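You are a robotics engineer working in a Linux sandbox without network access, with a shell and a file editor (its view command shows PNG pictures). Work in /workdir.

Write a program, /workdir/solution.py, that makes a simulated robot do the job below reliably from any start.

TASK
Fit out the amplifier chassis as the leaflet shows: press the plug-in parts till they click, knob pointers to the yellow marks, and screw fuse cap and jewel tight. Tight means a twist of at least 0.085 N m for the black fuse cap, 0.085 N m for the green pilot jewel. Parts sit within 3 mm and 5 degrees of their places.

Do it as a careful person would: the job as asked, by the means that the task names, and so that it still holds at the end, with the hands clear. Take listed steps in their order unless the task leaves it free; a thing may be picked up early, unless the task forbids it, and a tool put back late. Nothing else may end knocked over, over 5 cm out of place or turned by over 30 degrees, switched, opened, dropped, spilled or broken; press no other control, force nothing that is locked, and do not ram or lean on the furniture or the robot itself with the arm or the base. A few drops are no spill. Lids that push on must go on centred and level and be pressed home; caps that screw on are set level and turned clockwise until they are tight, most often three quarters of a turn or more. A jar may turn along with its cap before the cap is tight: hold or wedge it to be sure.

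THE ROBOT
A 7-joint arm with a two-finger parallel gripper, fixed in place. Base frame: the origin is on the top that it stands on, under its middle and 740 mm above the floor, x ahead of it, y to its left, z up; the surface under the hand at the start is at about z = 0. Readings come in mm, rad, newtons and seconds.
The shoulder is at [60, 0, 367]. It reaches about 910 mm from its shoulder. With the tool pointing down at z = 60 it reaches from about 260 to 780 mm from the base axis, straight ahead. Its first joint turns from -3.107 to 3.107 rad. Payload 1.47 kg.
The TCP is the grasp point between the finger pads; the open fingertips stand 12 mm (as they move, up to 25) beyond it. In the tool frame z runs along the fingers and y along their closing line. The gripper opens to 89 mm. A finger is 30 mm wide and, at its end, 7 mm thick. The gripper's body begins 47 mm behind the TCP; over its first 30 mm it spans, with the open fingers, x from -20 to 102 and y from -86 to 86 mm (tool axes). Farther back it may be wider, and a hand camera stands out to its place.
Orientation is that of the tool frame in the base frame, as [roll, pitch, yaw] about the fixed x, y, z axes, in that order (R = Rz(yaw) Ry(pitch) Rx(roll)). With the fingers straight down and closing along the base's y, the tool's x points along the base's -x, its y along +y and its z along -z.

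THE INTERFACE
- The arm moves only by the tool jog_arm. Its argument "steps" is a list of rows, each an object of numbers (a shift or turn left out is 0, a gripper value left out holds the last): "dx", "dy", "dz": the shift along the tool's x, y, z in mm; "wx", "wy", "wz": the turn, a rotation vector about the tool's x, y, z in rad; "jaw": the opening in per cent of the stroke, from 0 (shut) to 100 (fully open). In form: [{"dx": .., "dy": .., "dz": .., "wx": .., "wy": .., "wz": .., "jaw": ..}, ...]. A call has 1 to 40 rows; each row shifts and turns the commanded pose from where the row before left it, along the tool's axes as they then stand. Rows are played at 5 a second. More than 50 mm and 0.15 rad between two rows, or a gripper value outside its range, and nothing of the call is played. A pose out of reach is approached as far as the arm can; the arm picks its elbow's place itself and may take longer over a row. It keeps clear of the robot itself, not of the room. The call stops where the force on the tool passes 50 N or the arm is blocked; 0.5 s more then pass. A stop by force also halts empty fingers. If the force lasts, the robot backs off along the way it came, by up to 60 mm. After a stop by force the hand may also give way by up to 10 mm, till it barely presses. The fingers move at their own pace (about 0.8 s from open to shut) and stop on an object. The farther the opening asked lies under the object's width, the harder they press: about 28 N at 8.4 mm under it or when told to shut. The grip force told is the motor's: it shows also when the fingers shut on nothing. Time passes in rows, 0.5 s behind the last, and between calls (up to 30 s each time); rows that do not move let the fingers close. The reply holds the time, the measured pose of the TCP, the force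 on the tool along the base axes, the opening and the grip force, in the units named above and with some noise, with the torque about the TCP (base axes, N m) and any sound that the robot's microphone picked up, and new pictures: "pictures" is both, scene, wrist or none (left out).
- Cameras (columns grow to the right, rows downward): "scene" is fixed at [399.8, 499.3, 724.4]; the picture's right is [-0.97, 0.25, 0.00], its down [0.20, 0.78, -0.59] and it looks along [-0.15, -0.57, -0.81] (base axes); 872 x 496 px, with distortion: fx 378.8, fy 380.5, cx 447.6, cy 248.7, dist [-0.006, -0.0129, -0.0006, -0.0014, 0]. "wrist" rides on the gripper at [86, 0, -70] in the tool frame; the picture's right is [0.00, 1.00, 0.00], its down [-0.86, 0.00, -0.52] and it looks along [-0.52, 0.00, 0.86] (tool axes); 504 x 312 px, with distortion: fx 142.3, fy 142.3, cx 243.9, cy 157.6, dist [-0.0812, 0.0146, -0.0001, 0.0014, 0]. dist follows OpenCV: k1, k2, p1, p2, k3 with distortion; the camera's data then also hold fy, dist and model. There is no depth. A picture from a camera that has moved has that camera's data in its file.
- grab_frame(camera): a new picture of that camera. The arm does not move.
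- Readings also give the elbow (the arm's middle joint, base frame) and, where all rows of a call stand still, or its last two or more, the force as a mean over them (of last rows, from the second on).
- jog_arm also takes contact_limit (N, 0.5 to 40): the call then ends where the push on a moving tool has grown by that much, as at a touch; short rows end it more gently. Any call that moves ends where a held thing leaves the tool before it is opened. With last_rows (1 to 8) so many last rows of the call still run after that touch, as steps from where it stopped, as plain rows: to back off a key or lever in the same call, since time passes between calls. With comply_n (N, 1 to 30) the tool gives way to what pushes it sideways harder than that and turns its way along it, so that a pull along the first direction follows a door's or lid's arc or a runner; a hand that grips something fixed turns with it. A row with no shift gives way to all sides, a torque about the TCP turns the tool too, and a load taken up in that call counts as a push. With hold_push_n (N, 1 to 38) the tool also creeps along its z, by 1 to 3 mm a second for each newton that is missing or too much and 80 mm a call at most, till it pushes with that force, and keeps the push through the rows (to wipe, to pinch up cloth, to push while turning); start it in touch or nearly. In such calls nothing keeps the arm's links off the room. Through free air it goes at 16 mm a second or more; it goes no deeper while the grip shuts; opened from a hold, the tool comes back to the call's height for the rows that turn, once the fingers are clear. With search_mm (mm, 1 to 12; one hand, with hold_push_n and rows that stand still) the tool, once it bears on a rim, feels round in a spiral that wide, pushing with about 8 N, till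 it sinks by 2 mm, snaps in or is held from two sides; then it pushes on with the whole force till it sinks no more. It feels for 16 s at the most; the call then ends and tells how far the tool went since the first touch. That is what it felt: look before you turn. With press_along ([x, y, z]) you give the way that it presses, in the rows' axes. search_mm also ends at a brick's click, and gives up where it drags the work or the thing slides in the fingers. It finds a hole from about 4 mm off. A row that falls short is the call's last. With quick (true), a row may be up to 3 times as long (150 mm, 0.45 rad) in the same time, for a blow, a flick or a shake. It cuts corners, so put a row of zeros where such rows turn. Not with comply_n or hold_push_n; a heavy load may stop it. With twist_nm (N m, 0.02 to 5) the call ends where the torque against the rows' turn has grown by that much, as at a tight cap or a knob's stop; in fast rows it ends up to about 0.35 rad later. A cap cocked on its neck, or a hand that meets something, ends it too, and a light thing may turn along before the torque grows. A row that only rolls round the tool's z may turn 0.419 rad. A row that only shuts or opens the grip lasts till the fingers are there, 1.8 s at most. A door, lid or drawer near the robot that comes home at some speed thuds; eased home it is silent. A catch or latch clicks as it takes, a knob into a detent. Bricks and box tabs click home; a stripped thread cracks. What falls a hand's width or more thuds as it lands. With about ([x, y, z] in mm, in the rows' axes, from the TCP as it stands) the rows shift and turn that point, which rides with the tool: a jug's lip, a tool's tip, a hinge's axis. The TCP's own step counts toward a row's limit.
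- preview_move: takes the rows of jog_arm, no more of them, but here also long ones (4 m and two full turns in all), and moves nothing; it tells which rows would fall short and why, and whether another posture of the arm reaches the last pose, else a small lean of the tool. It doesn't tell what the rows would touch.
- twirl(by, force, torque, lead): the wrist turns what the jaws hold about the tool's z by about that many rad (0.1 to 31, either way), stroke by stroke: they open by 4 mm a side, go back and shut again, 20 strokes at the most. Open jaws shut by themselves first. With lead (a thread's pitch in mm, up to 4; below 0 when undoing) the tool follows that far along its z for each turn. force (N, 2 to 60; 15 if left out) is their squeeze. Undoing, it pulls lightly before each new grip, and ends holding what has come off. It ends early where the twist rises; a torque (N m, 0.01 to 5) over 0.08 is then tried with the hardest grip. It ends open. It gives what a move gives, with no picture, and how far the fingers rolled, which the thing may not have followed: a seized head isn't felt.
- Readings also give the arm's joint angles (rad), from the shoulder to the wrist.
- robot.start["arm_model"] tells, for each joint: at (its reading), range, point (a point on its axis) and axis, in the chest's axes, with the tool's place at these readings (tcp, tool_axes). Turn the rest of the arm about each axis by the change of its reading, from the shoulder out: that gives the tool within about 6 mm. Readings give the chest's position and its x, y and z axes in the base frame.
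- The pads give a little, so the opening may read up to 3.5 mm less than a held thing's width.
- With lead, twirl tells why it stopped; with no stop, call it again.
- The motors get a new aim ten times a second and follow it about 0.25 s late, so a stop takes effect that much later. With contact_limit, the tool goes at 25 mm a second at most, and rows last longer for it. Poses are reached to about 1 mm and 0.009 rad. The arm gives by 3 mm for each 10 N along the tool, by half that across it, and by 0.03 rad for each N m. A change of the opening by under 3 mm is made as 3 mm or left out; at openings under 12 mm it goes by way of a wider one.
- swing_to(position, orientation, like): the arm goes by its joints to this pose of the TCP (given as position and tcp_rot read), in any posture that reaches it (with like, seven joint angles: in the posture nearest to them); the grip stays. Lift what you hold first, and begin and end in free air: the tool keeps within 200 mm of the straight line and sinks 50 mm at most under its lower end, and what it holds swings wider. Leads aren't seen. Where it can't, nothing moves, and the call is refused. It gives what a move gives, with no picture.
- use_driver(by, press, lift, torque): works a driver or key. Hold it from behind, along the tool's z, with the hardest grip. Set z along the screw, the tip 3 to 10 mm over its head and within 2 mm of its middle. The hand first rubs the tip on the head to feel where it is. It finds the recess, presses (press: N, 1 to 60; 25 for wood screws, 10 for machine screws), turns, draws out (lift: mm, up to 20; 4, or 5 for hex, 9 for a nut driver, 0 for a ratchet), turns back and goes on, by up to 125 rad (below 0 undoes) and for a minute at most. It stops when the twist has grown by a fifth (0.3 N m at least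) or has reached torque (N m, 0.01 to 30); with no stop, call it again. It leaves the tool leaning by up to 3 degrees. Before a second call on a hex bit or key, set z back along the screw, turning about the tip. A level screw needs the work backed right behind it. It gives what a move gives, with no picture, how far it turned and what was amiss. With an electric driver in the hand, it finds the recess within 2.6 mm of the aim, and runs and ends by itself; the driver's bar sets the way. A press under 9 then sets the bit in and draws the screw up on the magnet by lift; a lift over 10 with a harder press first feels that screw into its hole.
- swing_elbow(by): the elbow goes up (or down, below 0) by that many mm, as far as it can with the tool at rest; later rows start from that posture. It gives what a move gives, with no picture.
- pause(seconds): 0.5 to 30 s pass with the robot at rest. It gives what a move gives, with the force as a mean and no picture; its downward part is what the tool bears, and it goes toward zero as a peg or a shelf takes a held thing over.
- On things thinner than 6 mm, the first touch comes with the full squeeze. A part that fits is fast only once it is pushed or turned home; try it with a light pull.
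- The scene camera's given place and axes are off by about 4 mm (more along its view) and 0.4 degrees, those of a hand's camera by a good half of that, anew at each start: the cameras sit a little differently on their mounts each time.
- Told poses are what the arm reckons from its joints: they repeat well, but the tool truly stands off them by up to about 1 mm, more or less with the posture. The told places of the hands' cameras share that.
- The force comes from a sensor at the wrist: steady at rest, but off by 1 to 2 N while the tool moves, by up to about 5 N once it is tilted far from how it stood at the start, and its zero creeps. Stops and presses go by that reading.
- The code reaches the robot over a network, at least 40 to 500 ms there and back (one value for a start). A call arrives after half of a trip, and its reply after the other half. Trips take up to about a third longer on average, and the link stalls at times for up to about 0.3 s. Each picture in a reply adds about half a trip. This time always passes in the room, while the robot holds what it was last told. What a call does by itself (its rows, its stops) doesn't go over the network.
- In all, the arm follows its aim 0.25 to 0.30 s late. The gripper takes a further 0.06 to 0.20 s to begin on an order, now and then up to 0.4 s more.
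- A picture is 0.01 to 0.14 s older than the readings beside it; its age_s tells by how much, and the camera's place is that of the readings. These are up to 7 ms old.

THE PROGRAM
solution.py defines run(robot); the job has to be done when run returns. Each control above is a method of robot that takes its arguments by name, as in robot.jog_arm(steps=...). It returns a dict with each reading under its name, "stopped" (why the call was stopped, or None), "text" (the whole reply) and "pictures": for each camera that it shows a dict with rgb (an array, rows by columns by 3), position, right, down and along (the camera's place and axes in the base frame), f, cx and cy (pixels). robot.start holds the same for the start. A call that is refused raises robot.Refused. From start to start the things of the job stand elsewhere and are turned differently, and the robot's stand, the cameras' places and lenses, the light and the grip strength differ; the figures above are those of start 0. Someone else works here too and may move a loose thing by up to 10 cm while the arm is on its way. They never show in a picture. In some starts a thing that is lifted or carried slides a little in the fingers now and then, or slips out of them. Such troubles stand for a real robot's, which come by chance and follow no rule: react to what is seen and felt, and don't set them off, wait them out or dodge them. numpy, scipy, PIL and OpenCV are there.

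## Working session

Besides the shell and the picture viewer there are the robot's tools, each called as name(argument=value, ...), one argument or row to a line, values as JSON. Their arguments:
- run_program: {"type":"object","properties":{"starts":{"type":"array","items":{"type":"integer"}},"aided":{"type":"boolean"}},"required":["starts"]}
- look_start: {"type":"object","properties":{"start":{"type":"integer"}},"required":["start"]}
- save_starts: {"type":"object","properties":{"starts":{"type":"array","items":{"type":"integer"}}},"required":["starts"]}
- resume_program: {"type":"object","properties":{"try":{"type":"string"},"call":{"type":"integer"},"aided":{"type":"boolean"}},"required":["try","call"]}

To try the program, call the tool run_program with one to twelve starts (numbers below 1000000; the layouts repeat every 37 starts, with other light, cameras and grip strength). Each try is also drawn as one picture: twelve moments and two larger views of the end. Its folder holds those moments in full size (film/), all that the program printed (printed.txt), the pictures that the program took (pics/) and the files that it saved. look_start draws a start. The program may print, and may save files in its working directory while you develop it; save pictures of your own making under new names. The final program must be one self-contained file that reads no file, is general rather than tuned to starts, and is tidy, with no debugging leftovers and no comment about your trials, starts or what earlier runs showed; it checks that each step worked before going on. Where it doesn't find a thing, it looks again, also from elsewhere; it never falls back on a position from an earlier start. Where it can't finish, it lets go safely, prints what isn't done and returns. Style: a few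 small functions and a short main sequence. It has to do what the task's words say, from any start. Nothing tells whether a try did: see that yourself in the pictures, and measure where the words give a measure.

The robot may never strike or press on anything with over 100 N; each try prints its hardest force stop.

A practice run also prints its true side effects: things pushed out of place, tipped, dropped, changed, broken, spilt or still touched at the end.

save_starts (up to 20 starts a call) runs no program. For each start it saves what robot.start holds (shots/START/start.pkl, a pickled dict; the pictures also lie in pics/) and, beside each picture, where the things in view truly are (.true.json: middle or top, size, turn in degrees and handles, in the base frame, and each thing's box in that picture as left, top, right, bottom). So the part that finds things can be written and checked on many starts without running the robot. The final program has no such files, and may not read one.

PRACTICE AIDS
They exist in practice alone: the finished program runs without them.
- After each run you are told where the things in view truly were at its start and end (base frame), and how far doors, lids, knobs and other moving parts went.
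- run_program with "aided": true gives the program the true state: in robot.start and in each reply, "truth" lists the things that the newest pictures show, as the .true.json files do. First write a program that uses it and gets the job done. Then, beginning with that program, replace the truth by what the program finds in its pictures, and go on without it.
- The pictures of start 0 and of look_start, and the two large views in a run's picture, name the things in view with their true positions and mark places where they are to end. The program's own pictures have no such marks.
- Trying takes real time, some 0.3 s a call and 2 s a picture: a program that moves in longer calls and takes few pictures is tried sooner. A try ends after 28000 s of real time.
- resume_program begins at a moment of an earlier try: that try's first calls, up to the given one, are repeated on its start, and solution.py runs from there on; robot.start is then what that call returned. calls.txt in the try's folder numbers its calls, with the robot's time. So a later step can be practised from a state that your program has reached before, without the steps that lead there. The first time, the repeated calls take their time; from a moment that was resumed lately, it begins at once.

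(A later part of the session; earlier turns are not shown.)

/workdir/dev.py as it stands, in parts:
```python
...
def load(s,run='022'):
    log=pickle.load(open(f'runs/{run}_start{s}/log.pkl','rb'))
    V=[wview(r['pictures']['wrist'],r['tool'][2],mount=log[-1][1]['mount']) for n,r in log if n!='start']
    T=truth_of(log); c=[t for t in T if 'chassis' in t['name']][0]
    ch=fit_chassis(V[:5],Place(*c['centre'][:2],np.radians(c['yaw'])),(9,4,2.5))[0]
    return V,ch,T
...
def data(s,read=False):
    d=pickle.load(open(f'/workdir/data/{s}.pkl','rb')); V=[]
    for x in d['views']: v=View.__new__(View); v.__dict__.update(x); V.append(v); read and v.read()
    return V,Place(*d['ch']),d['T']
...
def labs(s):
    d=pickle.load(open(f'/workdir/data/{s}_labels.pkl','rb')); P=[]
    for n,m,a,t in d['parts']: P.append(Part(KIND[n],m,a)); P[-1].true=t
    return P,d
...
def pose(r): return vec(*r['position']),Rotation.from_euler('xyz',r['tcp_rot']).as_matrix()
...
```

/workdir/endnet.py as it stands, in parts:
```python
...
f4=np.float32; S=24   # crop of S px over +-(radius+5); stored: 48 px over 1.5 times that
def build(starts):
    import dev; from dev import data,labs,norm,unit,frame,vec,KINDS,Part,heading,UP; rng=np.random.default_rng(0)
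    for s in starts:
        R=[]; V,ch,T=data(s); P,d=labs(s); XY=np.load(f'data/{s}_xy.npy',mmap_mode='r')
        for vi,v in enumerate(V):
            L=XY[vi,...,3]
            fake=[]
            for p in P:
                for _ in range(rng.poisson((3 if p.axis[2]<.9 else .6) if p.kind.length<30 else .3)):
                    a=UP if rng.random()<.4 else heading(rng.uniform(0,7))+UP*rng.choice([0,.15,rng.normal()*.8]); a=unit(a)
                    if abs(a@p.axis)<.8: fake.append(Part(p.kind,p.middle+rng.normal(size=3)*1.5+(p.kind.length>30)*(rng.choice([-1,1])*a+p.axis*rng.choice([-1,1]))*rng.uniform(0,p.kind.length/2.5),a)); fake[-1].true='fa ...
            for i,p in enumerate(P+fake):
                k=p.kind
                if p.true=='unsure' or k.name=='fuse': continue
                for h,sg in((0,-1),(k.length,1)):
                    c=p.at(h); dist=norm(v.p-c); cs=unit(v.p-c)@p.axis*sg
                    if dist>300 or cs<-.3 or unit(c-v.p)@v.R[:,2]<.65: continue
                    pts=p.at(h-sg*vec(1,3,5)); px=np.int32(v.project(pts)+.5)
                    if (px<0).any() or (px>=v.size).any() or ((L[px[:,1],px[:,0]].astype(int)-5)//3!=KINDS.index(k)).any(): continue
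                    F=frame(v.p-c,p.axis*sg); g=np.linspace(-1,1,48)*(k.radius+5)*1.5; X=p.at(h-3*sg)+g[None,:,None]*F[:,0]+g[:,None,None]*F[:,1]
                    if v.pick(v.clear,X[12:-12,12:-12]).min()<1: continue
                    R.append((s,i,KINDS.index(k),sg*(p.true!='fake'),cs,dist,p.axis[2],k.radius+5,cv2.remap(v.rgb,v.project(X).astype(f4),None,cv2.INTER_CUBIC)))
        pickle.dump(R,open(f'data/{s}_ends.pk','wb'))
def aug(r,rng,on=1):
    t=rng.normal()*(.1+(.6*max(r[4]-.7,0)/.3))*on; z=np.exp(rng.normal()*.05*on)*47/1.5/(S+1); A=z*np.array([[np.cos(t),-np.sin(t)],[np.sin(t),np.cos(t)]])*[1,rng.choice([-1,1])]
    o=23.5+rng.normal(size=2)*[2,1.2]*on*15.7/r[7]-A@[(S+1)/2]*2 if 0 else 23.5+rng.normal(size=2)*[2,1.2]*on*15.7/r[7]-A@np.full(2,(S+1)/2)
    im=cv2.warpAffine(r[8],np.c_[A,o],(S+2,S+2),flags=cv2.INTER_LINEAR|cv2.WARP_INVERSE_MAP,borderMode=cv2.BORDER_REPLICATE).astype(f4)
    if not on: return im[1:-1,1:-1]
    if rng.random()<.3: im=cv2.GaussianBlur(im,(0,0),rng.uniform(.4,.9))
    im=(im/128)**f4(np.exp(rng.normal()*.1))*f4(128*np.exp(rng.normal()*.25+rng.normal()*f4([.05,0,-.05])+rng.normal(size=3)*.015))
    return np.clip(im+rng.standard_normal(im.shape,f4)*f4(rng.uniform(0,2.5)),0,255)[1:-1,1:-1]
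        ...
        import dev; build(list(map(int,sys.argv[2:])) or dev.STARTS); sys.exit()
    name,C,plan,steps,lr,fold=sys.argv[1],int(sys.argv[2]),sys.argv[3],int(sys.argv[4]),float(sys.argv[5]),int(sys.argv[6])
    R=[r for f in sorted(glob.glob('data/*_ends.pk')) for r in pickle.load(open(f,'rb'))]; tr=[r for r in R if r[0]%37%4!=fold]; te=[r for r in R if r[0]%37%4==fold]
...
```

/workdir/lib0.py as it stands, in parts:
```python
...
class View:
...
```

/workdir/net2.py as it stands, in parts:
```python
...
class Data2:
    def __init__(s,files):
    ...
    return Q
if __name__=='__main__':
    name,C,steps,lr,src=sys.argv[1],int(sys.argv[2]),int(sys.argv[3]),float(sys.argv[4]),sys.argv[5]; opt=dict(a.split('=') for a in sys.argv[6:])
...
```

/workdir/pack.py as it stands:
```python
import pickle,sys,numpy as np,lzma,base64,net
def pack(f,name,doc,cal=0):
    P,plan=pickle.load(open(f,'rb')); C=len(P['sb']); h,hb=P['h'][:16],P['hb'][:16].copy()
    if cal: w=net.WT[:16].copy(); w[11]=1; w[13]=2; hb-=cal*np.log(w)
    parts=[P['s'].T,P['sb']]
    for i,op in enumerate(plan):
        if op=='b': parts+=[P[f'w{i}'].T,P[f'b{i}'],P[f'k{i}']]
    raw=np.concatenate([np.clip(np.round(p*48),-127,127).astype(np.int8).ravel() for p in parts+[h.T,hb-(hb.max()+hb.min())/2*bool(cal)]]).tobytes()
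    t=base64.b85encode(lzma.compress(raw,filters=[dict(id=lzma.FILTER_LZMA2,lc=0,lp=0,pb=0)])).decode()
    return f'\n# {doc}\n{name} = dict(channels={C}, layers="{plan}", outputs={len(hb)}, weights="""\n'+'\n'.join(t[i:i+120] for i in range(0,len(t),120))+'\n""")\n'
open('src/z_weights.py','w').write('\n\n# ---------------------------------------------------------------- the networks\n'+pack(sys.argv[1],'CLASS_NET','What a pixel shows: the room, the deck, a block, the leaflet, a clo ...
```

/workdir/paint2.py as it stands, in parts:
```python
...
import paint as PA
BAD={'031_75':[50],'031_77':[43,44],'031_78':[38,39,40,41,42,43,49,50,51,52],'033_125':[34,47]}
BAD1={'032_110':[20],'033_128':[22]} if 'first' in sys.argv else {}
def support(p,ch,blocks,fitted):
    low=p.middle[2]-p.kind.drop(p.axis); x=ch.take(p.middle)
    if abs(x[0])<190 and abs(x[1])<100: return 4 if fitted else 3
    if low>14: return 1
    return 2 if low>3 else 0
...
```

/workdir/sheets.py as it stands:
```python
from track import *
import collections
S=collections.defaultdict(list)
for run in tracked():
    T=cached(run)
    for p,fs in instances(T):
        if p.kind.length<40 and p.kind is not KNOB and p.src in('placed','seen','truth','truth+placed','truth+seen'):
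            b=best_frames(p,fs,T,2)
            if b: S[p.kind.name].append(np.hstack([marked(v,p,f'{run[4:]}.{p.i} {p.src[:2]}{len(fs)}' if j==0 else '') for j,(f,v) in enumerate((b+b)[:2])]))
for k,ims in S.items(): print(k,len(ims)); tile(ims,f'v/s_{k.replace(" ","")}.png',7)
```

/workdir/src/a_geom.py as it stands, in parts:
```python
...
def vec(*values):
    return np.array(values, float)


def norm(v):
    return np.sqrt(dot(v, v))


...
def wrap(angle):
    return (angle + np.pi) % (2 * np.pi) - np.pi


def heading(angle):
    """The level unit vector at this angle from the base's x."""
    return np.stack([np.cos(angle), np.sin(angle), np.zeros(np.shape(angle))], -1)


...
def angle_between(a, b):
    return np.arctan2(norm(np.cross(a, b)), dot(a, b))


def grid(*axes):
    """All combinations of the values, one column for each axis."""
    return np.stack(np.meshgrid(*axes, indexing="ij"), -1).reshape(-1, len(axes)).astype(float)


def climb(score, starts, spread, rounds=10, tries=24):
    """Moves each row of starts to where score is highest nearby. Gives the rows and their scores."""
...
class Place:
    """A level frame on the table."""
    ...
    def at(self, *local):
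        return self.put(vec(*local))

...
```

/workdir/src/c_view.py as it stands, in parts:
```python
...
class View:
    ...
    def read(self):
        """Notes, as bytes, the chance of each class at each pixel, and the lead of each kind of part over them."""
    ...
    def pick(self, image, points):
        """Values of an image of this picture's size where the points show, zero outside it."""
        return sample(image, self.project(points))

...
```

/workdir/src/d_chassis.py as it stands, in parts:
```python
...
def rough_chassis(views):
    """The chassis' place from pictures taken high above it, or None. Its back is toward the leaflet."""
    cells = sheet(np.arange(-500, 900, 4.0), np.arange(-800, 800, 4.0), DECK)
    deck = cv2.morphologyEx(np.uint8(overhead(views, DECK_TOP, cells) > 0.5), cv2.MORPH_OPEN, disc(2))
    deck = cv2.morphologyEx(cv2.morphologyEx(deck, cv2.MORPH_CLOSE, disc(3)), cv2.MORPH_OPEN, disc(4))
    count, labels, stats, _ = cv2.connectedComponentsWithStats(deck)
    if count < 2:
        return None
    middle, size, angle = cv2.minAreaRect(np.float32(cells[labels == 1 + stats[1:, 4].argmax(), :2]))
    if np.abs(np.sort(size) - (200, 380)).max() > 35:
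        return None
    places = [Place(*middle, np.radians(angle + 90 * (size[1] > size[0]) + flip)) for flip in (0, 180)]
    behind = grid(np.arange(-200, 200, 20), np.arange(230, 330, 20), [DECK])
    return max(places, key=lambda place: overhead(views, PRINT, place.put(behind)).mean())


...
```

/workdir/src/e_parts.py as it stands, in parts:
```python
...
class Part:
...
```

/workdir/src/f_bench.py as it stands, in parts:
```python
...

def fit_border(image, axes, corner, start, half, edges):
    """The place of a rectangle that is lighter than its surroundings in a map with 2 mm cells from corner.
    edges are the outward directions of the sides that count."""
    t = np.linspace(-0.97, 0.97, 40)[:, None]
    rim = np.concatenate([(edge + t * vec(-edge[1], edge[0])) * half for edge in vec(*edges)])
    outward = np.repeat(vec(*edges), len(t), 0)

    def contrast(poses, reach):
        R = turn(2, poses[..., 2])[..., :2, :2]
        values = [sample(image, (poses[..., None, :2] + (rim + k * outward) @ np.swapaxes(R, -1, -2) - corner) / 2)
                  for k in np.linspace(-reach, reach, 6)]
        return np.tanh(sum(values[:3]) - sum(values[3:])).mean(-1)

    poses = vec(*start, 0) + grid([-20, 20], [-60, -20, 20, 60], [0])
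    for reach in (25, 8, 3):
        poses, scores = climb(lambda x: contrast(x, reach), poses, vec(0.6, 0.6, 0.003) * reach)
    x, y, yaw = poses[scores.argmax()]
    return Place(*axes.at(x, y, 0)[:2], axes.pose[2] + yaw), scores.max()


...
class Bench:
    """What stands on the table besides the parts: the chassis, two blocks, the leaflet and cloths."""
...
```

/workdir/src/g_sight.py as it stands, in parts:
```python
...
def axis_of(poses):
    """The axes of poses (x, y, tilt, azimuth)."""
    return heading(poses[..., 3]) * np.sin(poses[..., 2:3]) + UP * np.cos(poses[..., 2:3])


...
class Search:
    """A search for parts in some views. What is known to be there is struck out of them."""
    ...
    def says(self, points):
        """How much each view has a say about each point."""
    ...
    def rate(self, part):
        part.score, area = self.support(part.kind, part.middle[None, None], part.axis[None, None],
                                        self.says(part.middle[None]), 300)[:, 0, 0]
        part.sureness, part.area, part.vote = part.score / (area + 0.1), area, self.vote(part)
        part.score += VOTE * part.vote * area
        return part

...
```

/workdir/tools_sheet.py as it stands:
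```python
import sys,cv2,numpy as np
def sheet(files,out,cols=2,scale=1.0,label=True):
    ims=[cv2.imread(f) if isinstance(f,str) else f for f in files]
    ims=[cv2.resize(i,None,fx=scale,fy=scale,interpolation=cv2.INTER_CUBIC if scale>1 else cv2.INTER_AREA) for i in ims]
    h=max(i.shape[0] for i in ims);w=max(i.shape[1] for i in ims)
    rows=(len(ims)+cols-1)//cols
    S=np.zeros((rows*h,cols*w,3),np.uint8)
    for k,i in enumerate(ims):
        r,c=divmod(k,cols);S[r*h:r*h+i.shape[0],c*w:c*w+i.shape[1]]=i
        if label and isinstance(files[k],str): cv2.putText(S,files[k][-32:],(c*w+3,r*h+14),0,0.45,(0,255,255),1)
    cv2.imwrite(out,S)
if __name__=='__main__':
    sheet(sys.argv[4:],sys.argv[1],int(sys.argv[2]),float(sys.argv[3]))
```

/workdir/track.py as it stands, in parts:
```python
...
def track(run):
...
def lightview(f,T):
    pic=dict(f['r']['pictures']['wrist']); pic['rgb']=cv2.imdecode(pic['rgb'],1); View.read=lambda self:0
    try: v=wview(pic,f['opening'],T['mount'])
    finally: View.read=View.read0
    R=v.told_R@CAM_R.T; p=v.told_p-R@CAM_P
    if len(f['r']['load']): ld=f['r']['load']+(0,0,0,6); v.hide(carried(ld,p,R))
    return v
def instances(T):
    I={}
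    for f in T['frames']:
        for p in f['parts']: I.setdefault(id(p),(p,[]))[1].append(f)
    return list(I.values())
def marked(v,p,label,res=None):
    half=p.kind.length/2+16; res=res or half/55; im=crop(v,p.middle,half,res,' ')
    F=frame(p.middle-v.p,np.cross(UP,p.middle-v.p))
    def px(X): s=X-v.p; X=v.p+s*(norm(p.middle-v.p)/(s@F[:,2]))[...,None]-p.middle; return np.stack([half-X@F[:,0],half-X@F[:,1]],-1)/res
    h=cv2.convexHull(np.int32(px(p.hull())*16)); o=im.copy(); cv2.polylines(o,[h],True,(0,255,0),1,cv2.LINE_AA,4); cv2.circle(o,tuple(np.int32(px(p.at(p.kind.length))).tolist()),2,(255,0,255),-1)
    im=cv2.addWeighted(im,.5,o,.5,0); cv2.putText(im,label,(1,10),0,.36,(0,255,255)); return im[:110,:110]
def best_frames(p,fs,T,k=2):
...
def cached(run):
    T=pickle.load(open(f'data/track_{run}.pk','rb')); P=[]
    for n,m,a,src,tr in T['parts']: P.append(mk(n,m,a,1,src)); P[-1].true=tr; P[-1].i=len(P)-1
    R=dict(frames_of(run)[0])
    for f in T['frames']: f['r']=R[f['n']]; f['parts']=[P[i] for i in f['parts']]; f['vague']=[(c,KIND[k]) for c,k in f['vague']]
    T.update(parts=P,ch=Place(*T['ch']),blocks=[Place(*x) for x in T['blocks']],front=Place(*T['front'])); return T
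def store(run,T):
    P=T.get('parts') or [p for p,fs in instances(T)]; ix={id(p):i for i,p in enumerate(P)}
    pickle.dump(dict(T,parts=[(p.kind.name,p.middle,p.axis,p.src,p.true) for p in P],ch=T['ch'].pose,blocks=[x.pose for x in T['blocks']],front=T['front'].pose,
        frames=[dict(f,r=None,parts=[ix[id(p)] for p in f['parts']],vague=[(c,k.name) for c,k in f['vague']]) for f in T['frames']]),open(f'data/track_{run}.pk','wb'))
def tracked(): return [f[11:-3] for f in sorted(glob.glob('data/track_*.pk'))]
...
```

View /workdir/v/a.png

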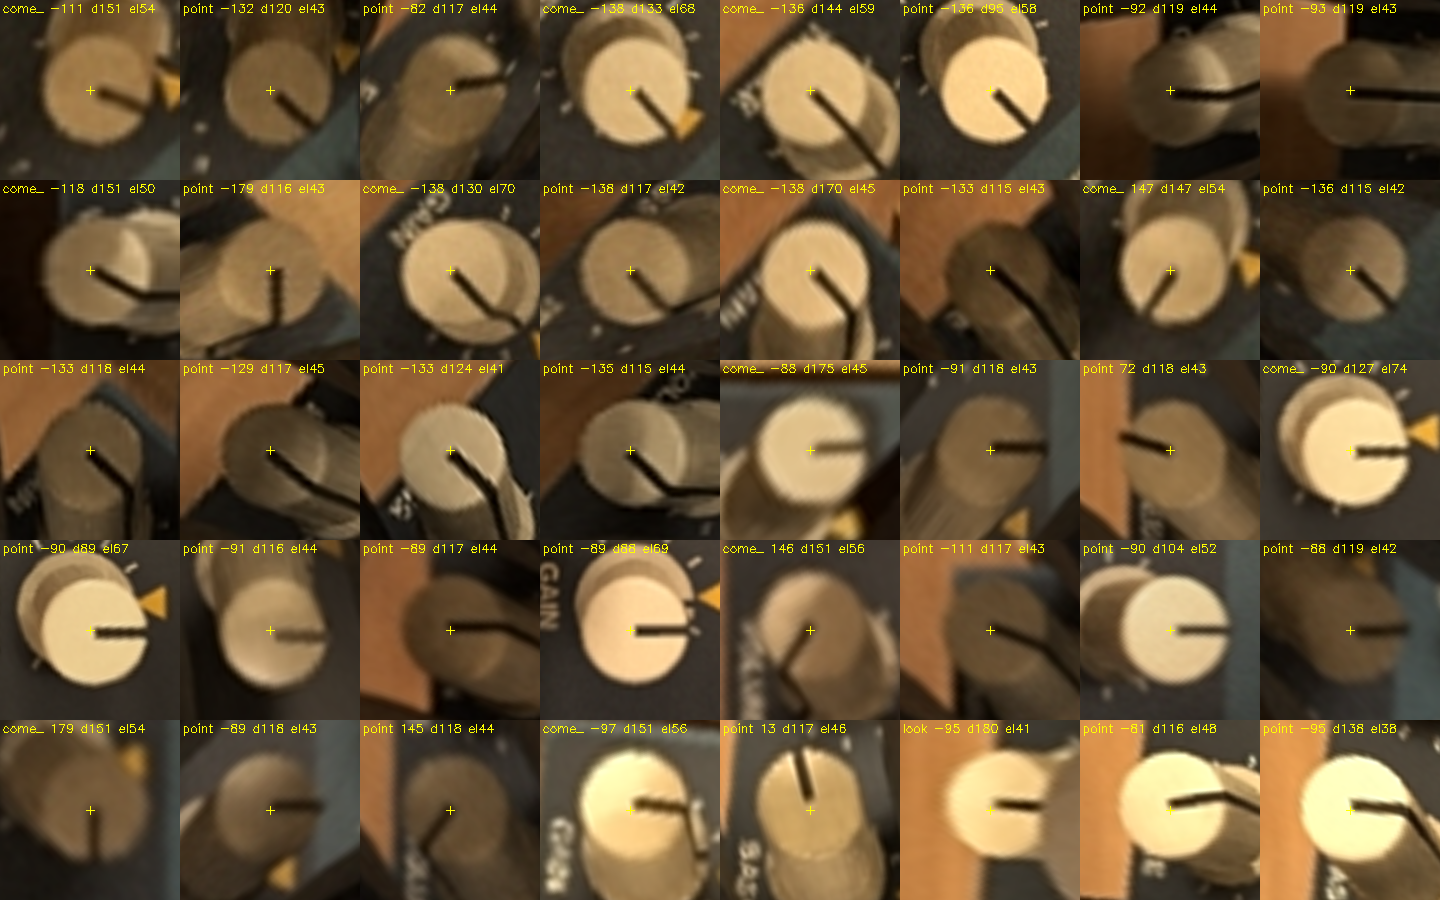

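```bash
cd /workdir; export OMP_NUM_THREADS=1 OPENBLAS_NUM_THREADS=1; cat > t19.py <<'E'
from dev import *
S=pickle.load(open('data/knobs.pk','rb'))
def est(view,top,r0=2.5,r1=8.5,side=1.5,pen=0,mode=0,shift=2.5):
    red=view.rgb[...,0].astype(np.float32)
    if mode>=2: red=view.rgb.astype(np.float32).sum(-1)
    def darkness(lines):
        along,across=heading(lines[...,0]),heading(lines[...,0]+np.pi/2)
        points=(top+lines[...,1:]*across)[...,None,:]+np.linspace(r0,r1,17)[:,None]*along[...,None,:]
        f=lambda o:view.pick(red,points+o*across[...,None,:])
        if mode%2==0: left,line,right=f(-side),f(0),f(side); d=1-line/np.maximum(np.minimum(left,right),1)
        else: line=(f(-.45)+f(0)+f(.45))/3; d=1-line/np.maximum((f(-side)+f(side))/2,1)
        return d.clip(-.2).mean(-1)*(1-pen*lines[...,1]**2)
    lines=grid(np.radians(np.arange(0,360,3)),np.arange(-shift,shift+.1,.25))
    best,c=climb(darkness,lines[[darkness(lines).argmax()]],vec(.04,.2)); return best[0,0],best[0,1],c[0]
V=[]
for s in S: v=View.__new__(View); v.__dict__.update(s[6]); V.append(v)
grp=np.array([s[2][:5]+str(int(s[5])) for s in S])
for kw in [{},dict(mode=1),dict(mode=1,r0=1.2,r1=9.3),dict(mode=3,r0=1.2,r1=9.3),dict(mode=1,r0=1.2,r1=9.3,side=1.9),dict(mode=1,r0=1.2,r1=9.3,pen=.02),dict(mode=1,r0=1.2,r1=9.3,pen=.06),dict(mode=1,r0=.5,r1=9.8,pen=.02),dict(r0=1.2,r1=9.3,pen=.03)]:
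    R=np.array([est(v,s[3],**kw) for v,s in zip(V,S)]); e=np.degrees(wrap(R[:,0]-np.pi/2-np.radians([s[4] for s in S])))
    print(kw)
    for g in ('point1','come_1','still0','look0'):
        x=e[grp==g]; ok=np.abs(x)<15; print(f'   {g} n{len(x)} bad{(~ok).sum()} mean {x[ok].mean():.1f} sd {x[ok].std():.2f} max {np.abs(x[ok]).max():.1f} off {R[grp==g,1][ok].std():.2f} cmin {R[grp==g,2][ok].min():.2f}',end=';')
    print()
E
python3 t19.py; tail -n 2 v/c48a.log
```

```text
{}
   point1 n137 bad1 mean 0.1 sd 1.05 max 3.4 off 0.75 cmin 0.22;   come_1 n74 bad0 mean -0.0 sd 1.05 max 3.3 off 0.57 cmin 0.12;   still0 n88 bad0 mean 0.0 sd 1.32 max 3.8 off 0.52 cmin 0.13;   look0 n59 bad0 mean 0.4 sd 1.30 max 3.5 off 0.49 cmin 0.23;
{'mode': 1}
   point1 n137 bad1 mean 0.2 sd 1.00 max 2.9 off 0.76 cmin 0.21;   come_1 n74 bad0 mean 0.0 sd 1.36 max 6.5 off 0.55 cmin 0.11;   still0 n88 bad0 mean 0.0 sd 1.72 max 5.1 off 0.52 cmin 0.13;   look0 n59 bad0 mean 0.2 sd 1.01 max 2.3 off 0.50 cmin 0.22;
{'mode': 1, 'r0': 1.2, 'r1': 9.3}
   point1 n137 bad1 mean 0.1 sd 0.92 max 3.0 off 0.77 cmin 0.20;   come_1 n74 bad0 mean 0.1 sd 1.23 max 3.6 off 0.57 cmin 0.11;   still0 n88 bad0 mean 0.1 sd 1.29 max 3.6 off 0.53 cmin 0.13;   look0 n59 bad0 mean 0.3 sd 0.83 max 2.1 off 0.49 cmin 0.21;
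{'mode': 3, 'r0': 1.2, 'r1': 9.3}
   point1 n137 bad1 mean 0.1 sd 0.87 max 3.0 off 0.77 cmin 0.23;   come_1 n74 bad0 mean 0.1 sd 1.19 max 3.2 off 0.57 cmin 0.12;   still0 n88 bad0 mean 0.1 sd 1.27 max 3.5 off 0.53 cmin 0.15;   look0 n59 bad0 mean 0.3 sd 0.80 max 2.1 off 0.50 cmin 0.26;
{'mode': 1, 'r0': 1.2, 'r1': 9.3, 'side': 1.9}
   point1 n137 bad1 mean 0.0 sd 0.95 max 3.1 off 0.77 cmin 0.26;   come_1 n74 bad0 mean 0.0 sd 1.10 max 3.7 off 0.58 cmin 0.15;   still0 n88 bad0 mean 0.2 sd 1.26 max 3.9 off 0.54 cmin 0.18;   look0 n59 bad0 mean 0.2 sd 0.74 max 2.2 off 0.50 cmin 0.26;
{'mode': 1, 'r0': 1.2, 'r1': 9.3, 'pen': 0.02}
   point1 n137 bad1 mean 0.3 sd 1.19 max 3.5 off 0.68 cmin 0.20;   come_1 n74 bad0 mean 0.2 sd 1.18 max 3.1 off 0.49 cmin 0.11;   still0 n88 bad0 mean 0.1 sd 1.28 max 3.5 off 0.46 cmin 0.13;   look0 n59 bad0 mean 0.2 sd 1.03 max 3.1 off 0.45 cmin 0.22;
{'mode': 1, 'r0': 1.2, 'r1': 9.3, 'pen': 0.06}
   point1 n137 bad1 mean 0.7 sd 2.24 max 7.9 off 0.54 cmin 0.20;   come_1 n74 bad0 mean 0.4 sd 1.72 max 4.5 off 0.39 cmin 0.11;   still0 n88 bad0 mean -0.0 sd 1.69 max 4.7 off 0.37 cmin 0.13;   look0 n59 bad0 mean 0.2 sd 1.60 max 4.0 off 0.36 cmin 0.21;
{'mode': 1, 'r0': 0.5, 'r1': 9.8, 'pen': 0.02}
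   point1 n137 bad1 mean 0.2 sd 1.14 max 3.3 off 0.69 cmin 0.19;   come_1 n74 bad0 mean 0.2 sd 1.27 max 4.2 off 0.51 cmin 0.10;   still0 n88 bad0 mean 0.1 sd 1.29 max 3.1 off 0.47 cmin 0.13;   look0 n59 bad0 mean 0.2 sd 1.01 max 2.6 off 0.45 cmin 0.21;
{'r0': 1.2, 'r1': 9.3, 'pen': 0.03}
   point1 n137 bad0 mean 0.3 sd 1.05 max 2.7 off 0.71 cmin 0.20;   come_1 n74 bad0 mean 0.1 sd 1.04 max 4.4 off 0.54 cmin 0.11;   still0 n88 bad0 mean 0.2 sd 1.04 max 2.3 off 0.50 cmin 0.13;   look0 n59 bad0 mean 0.3 sd 0.97 max 3.3 off 0.47 cmin 0.23;
2250 145 0.355 0.0 [0 0 0 0 0 0 0 0 0 0 0 0 0 0 0 0]
2700 172 0.356 0.0 [0 0 0 0 0 0 0 0 0 0 0 0 0 0 0 0]
```

```bash
cd /workdir; tail -n 1 v/c48a.log; ls -la --time-style=full-iso v/c48a.log net2.py; sleep 240; tail -n 1 v/c48a.log
```

```text
2700 172 0.356 0.0 [0 0 0 0 0 0 0 0 0 0 0 0 0 0 0 0]
-rw-r--r-- 1 agent agent 5232 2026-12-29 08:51:10.976675678 +0000 net2.py
-rw-r--r-- 1 agent agent  326 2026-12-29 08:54:03.516121693 +0000 v/c48a.log
6300 397 0.29 0.0 [0 0 0 0 0 0 0 0 0 0 0 0 0 0 0 0]
```

```bash
cd /workdir; export OMP_NUM_THREADS=1 OPENBLAS_NUM_THREADS=1; cat > refine.py <<'E'
from track import *
import paint2
def bench_of(T):
    global fit_border,overhead
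    import dev
    it=iter(T['blocks']+[Place(*T['front'].at(0,17,0)[:2],T['front'].pose[2])]); g=Bench.__init__.__globals__; a,b=g['fit_border'],g['overhead']
    g['fit_border']=lambda *x:(next(it),1); g['overhead']=lambda v,l,p:np.zeros(p.shape[:-1],np.float32)
    try: return Bench([],T['ch'])
    finally: g['fit_border'],g['overhead']=a,b
if __name__=='__main__':
  for run in [r for r in tracked() if r[:3]!='031' and '_109' not in r][int(sys.argv[1])::2]:
    T=cached(run); B=bench_of(T); out=[]
    for p,fs in instances(T):
        if p.kind.length<40 and p.kind is not CARTRIDGE and p.src in('placed','truth+placed'):
            b=best_frames(p,fs,T,5)
            if len(b)<2: continue
            for f,v in b: v.read()
            S=Search([v for f,v in b],B); k=p.kind; w=S.says(p.middle[None]); up=p.axis[2]>.9
            x0=vec(*p.middle[:2],0 if up else k.tilt,np.arctan2(p.axis[1],p.axis[0])); far=p.i in paint2.BAD.get(run,[])+{'032_110':[20],'033_128':[22]}.get(run,[])
            starts=x0+grid(*([np.arange(-30,31,10)]*2 if far else [[0],[0]]),[0],[0,1.6,-1.6] if far else [0]); W=np.repeat(w,len(starts),1)
            def pose_(x): a=axis_of(x); return np.concatenate([x[...,:2],0*x[...,:1]+p.middle[2]],-1),a
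            x,sc=climb(lambda x:S.support(k,*pose_(x),W,300)[0],starts,vec(3,3,0,.2),12,24); x=x[sc.argmax()]; m,a=pose_(x)
            q=S.rate(Part(k,m,a)); d=norm(m-p.middle); out.append(f'{p.i}{k.name[:6]} d{d:.1f} a{np.degrees(angle_between(a,p.axis)):.0f} s{q.sureness:.2f}')
            if q.sureness>.2 and (d<8 or far): p.middle,p.axis=m,a
    store(run,T); print(run,*out,sep='; ',flush=True)
E
while pgrep -f net2.py >/dev/null; do sleep 5; done; tail -n 2 v/c48a.log; cp -r src old/src8; python3 pack.py data/c48a.net data/eall.net; mkdir -p old/tr; cp data/track_* old/tr/; (python3 refine.py 0 > v/t0.txt 2>&1 & python3 refine.py 1 > v/t1.txt 2>&1; wait); sort v/t0.txt v/t1.txt
```

```text
8550 553 0.26 0.0 [0 0 0 0 0 0 0 0 0 0 0 0 0 0 0 0]
9000 581 0.253 0.0 [0 0 0 0 0 0 0 0 0 0 0 0 0 0 0 0]
032_100; 20link p d9.6 a6 s0.41; 21jewel d2.7 a0 s0.31; 35knob d0.8 a0 s0.64; 37knob d0.5 a0 s0.77; 38knob d5.1 a0 s0.63
032_101; 21jewel d1.7 a0 s0.55; 28knob d0.7 a2 s0.44
032_102; 20link p d6.8 a0 s0.45; 25jewel d1.5 a1 s0.66; 32knob d1.3 a3 s0.68; 33knob d0.8 a8 s0.49
032_103; 20link p d0.9 a0 s0.62
032_104; 22link p d7.8 a11 s0.46; 23jewel d6.0 a0 s0.42; 32knob d0.8 a4 s0.58
032_105
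032_106; 20link p d0.2 a0 s0.45
032_107; 20link p d5.6 a13 s0.38; 22jewel d2.2 a0 s0.31; 28knob d0.9 a7 s0.48
032_108; 20link p d3.2 a3 s0.43; 21jewel d1.5 a0 s0.51
032_110; 20link p d10.5 a4 s0.35; 21jewel d2.2 a0 s0.61; 29knob d0.4 a6 s0.66
032_111; 20link p d3.2 a0 s0.36; 21jewel d1.8 a7 s0.46; 36knob d20.6 a0 s0.00
033_123; 21fuse c d3.7 a0 s0.48; 22link p d2.2 a0 s0.36; 25pilot  d1.6 a0 s0.61; 26jewel d1.5 a0 s0.49; 29link p d3.7 a5 s0.33; 30pilot  d3.1 a0 s0.59; 31jewel d1.7 a6 s0.53; 32fuse c d2.1 a2 s0.70
033_124; 21fuse c d2.0 a0 s0.34; 24link p d6.9 a1 s0.43; 27jewel d4.3 a2 s0.23; 28fuse c d3.0 a1 s0.57
033_125; 25fuse c d5.6 a0 s0.52; 27pilot  d1.6 a0 s0.53; 29jewel d1.4 a0 s0.45; 33link p d9.6 a3 s0.42; 40link p d9.8 a5 s0.59; 41pilot  d2.1 a6 s0.46
033_126; 21fuse c d2.9 a0 s0.18; 22link p d3.8 a0 s0.52; 23pilot  d1.1 a0 s0.35; 26link p d5.5 a1 s0.31; 29pilot  d1.8 a0 s-0.03; 30jewel d3.9 a2 s0.52; 33fuse c d1.7 a1 s0.60
033_127; 21link p d1.3 a0 s0.66; 24pilot  d1.0 a0 s0.45; 26link p d3.7 a4 s0.36; 28pilot  d3.2 a1 s0.37; 30jewel d3.7 a5 s0.63
033_128; 21fuse c d0.9 a0 s0.58; 22link p d33.0 a71 s0.37; 25pilot  d1.2 a0 s0.76; 26jewel d2.6 a0 s0.50; 34pilot  d2.0 a1 s0.33; 35jewel d3.9 a4 s0.60; 36fuse c d7.0 a0 s0.39
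033_129; 21fuse c d5.0 a0 s0.10
033_130; 21fuse c d4.6 a0 s0.54; 22link p d2.1 a0 s0.49; 24pilot  d2.7 a0 s0.69; 25jewel d1.8 a0 s0.53; 28link p d1.9 a2 s0.48; 30pilot  d0.2 a0 s0.61; 31jewel d1.4 a2 s0.61; 32fuse c d0.5 a5 s0.21
033_131; 21fuse c d1.4 a0 s0.50; 22link p d3.2 a0 s0.37; 25pilot  d1.3 a0 s0.25; 26jewel d2.7 a0 s0.32; 29link p d7.2 a2 s0.39; 32pilot  d1.5 a2 s0.70; 33jewel d4.6 a1 s0.48; 34fuse c d3.9 a9 s0.30
033_132; 21link p d2.9 a0 s0.42; 23link p d4.8 a4 s0.36; 25jewel d0.9 a2 s0.63
033_133; 21fuse c d8.0 a0 s0.39; 27pilot  d1.2 a0 s0.44; 29jewel d1.6 a0 s0.56; 33link p d5.8 a1 s0.45; 38pilot  d3.3 a2 s0.63; 39jewel d5.8 a4 s0.63; 43fuse c d3.4 a1 s0.42
033_146; 20fuse c d1.8 a0 s0.52; 23pilot  d2.3 a0 s0.34; 25jewel d5.4 a0 s-0.02; 40link p d7.8 a2 s0.39; 44pilot  d3.8 a2 s-0.00; 45jewel d7.3 a2 s0.51; 46fuse c d1.3 a0 s0.55
```

```bash
cd /workdir; export OMP_NUM_THREADS=1 OPENBLAS_NUM_THREADS=1; sed -i "s/^for run in tracked():/for run in [r for r in tracked() if r[:3]!='031']:/; s/p.kind is not KNOB and/p.kind not in (KNOB,CARTRIDGE) and/" sheets.py; python3 sheets.py; python3 -c "
import cv2,numpy as np
a=[cv2.imread(f'v/s_{k}.png') for k in ('linkplug','fusecap','jewel','pilotbulb')]
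cv2.imwrite('v/a.png',np.vstack(a))"
```

```text
link plug 31
jewel 26
fuse cap 18
pilot bulb 18
```

View /workdir/v/a.png

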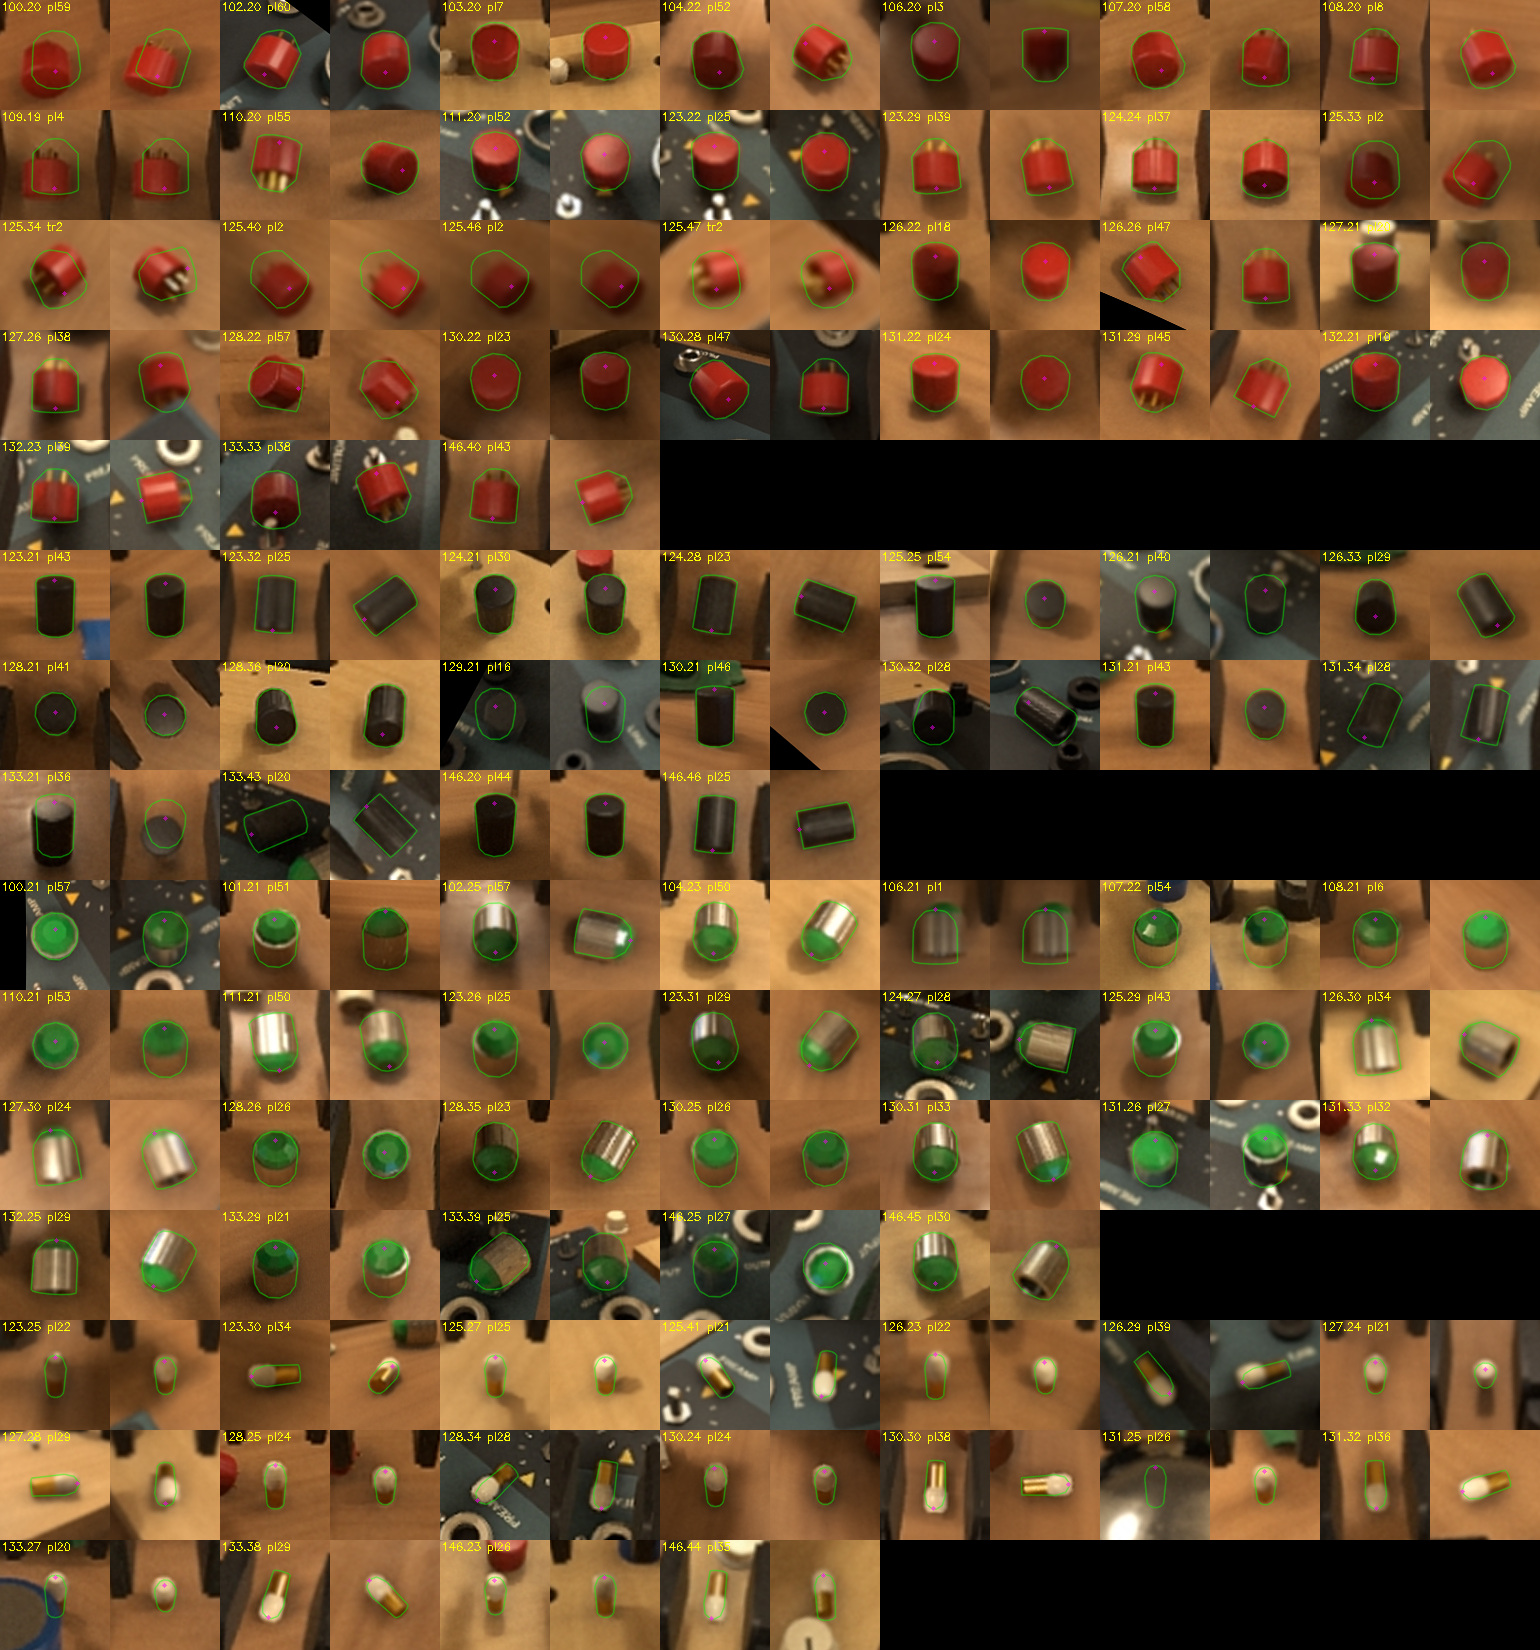

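```bash
cd /workdir; export OMP_NUM_THREADS=1 OPENBLAS_NUM_THREADS=1; sed -i "s/if q.sureness>.2 and (d<8 or far)/if q.sureness>.05 and (d<12 or far)/; s/if r\[:3\]!='031' and '_109' not in r/if '_109' not in r/; s/if p.kind.length<40 and p.kind is not CARTRIDGE and p.src in('placed','truth+placed'):/if p.kind.length<40 and p.kind not in(CARTRIDGE,KNOB) and p.src=='placed' and p.i not in paint2.BAD.get(run,[]):/" refine.py
python3 - <<'E'
s=open('refine.py').read()
s=s.replace("    store(run,T)","""    if run=='033_125':
        for p in T['parts'][34:]:
            if p.kind is LINK_PLUG: p.middle,p.axis=T['parts'][33].middle,T['parts'][33].axis
    store(run,T)""")
open('refine.py','w').write(s)
s=open('paint2.py').read()
s=s.replace(",'033_125':[34,47]}",",'032_111':[36]}")
open('paint2.py','w').write(s)
E
(python3 refine.py 0 > v/t0.txt 2>&1 & python3 refine.py 1 > v/t1.txt 2>&1; wait); sort v/t0.txt v/t1.txt | tr ';' '\n' | awk '/^0/{r=$1} /d([3-9]|[1-9][0-9])\./{print r,$0}' | tr '\n' ';'
(python3 paint2.py 0 > v/p0.txt 2>&1 &  python3 paint2.py 1 > v/p1.txt 2>&1; wait); tail -n 1 v/p0.txt v/p1.txt
nohup python3 net2.py c48b 48 120000 0.003 data/c48a.net seed=1 > v/c48b.log 2>&1 &
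```

```text
031_75  37fuse c d3.8 a0 s0.60;031_78  45fuse c d5.2 a0 s0.63;031_78  46fuse c d6.1 a0 s0.57;031_79  68fuse c d3.3 a0 s0.45;031_82  39fuse c d4.1 a1 s0.49;031_85  41fuse c d5.8 a0 s0.52;032_100  20link p d9.6 a6 s0.41;033_125  33link p d9.6 a3 s0.42;033_125  40link p d9.8 a5 s0.59;033_129  21fuse c d5.0 a0 s0.10;033_133  21fuse c d8.0 a0 s0.39;033_146  25jewel d5.4 a0 s-0.02;033_146  44pilot  d3.8 a2 s-0.00;==> v/p0.txt <==
033_146 155

==> v/p1.txt <==
033_133 128
```

```bash
cd /workdir; export OMP_NUM_THREADS=1 OPENBLAS_NUM_THREADS=1; grep -n "END_NET" src/z_weights.py | cut -c1-150; ls v/*.log; tail -n 3 v/eall.log 2>/dev/null; python3 - <<'E'
s=open('endnet.py').read()
a=s.index('def build(starts):'); b=s.index('def aug(')
body=s[a:b]
new=body.replace("def build(starts):","def build_runs(runs):").replace("    for s in starts:\n        R=[]; V,ch,T=data(s); P,d=labs(s); XY=np.load(f'data/{s}_xy.npy',mmap_mode='r')\n        for vi,v in enumerate(V):\n",
"    import track,paint2\n    for run in runs:\n        R=[]; T=track.cached(run); s=int(run.split('_')[1]); XY=np.load(f'data/r{run}_xy.npy',mmap_mode='r'); F_={f['n']:f for f in T['frames']}\n        for vi,n in enumerate(np.load(f'data/r{run}_ns.npy')):\n            v=track.lightview(F_[n],T); P=[p for p in F_[n]['parts'] if p.src!='fitted' and p.i not in paint2.BAD.get(run,[]) and not(p.src=='truth' and p.middle[2]>60 and run[:3]=='031')]\n")
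new=new.replace("R.append((s,i,","R.append((s,getattr(p,'i',0),").replace("data/{s}_ends.pk","data/r{run}_ends.pk")
s=s[:b]+new+s[b:]
s=s.replace("    name,C,plan,steps","    if sys.argv[1]=='runs':\n        import track; build_runs([r for r in track.tracked() if '_109' not in r]); sys.exit()\n    name,C,plan,steps")
open('endnet.py','w').write(s)
E
time python3 endnet.py runs; du -ch data/*_ends.pk | tail -1
```

```text
274:END_NET = dict(channels=20, layers="bbdbbdbb", outputs=11, weights="""
v/c48a.log
v/c48b.log
144M	total
real	1m3.842s
user	1m2.709s
sys	0m0.538s
```

```bash
cd /workdir; export OMP_NUM_THREADS=1 OPENBLAS_NUM_THREADS=1; time python3 endnet.py e3 20 bbdbbdbb 12000 0.003 3; tail -n 2 v/c48b.log
```

```text
3000 49 0.397
6000 97 0.324
9000 145 0.303
12000 199 0.289
4811 weights
(0, np.False_) 33 err 2 good views 5 err 1 weak {'81.21': -2.7}
(1, np.False_) 108 err 0 good views 12 err 0 weak {}
(2, np.False_) 52 err 8 good views 12 err 1 weak {'101.25': 0.6, '126.35': 0.6, '130.34': 0.7, '146.47': 0.7}
(3, np.False_) 232 err 5 good views 15 err 1 weak {}
(3, np.True_) 324 err 1 good views 201 err 1 weak {}
(4, np.False_) 341 err 29 good views 35 err 0 weak {'48.10': 0.7, '52.11': 0.7, '85.10': 0.7, '126.10': 0.7}
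(4, np.True_) 287 err 3 good views 207 err 2 weak {}
(5, np.False_) 36 err 3 good views 9 err 1 weak {}
(7, np.False_) 241 err 47 good views 31 err 3 weak {'44.18': 0.7, '56.19': 0.6, '68.19': 0.2, '85.13': 0.7, '85.41': 0.6, '105.13': 0.8}
(7, np.True_) 38 err 1 good views 29 err 1 weak {'126.21': 0.3}
(8, np.False_) 38 err 0 good views 6 err 0 weak {}
(9, np.False_) 27 err 0 good views 5 err 0 weak {}
(10, np.False_) 124 err 0 good views 34 err 0 weak {}
97941 records
6000 334 0.291 0.0 [0 0 0 0 0 0 0 0 0 0 0 0 0 0 0 0]
real	3m20.995s
user	3m5.467s
sys	0m14.058s
```

```bash
cd /workdir; export OMP_NUM_THREADS=1 OPENBLAS_NUM_THREADS=1; cat > t15.py <<'E'
from track import *
ims=[]
for run in tracked():
    T=cached(run)
    for p,fs in instances(T):
        if p.src in('truth+seen','seen') and p.axis[2]<.9 and len(fs)>1:
            b=best_frames(p,fs,T,2)
            if b: ims.append(np.hstack([marked(v,p,f'{run[4:]}.{p.i} {p.kind.name[:4]}{len(fs)}' if j==0 else '') for j,(f,v) in enumerate((b+b)[:2])]))
tile([cv2.resize(i,None,fx=1.4,fy=1.4) for i in ims],'v/a.png',5)
E
python3 t15.py
```

```text
(no output)
```

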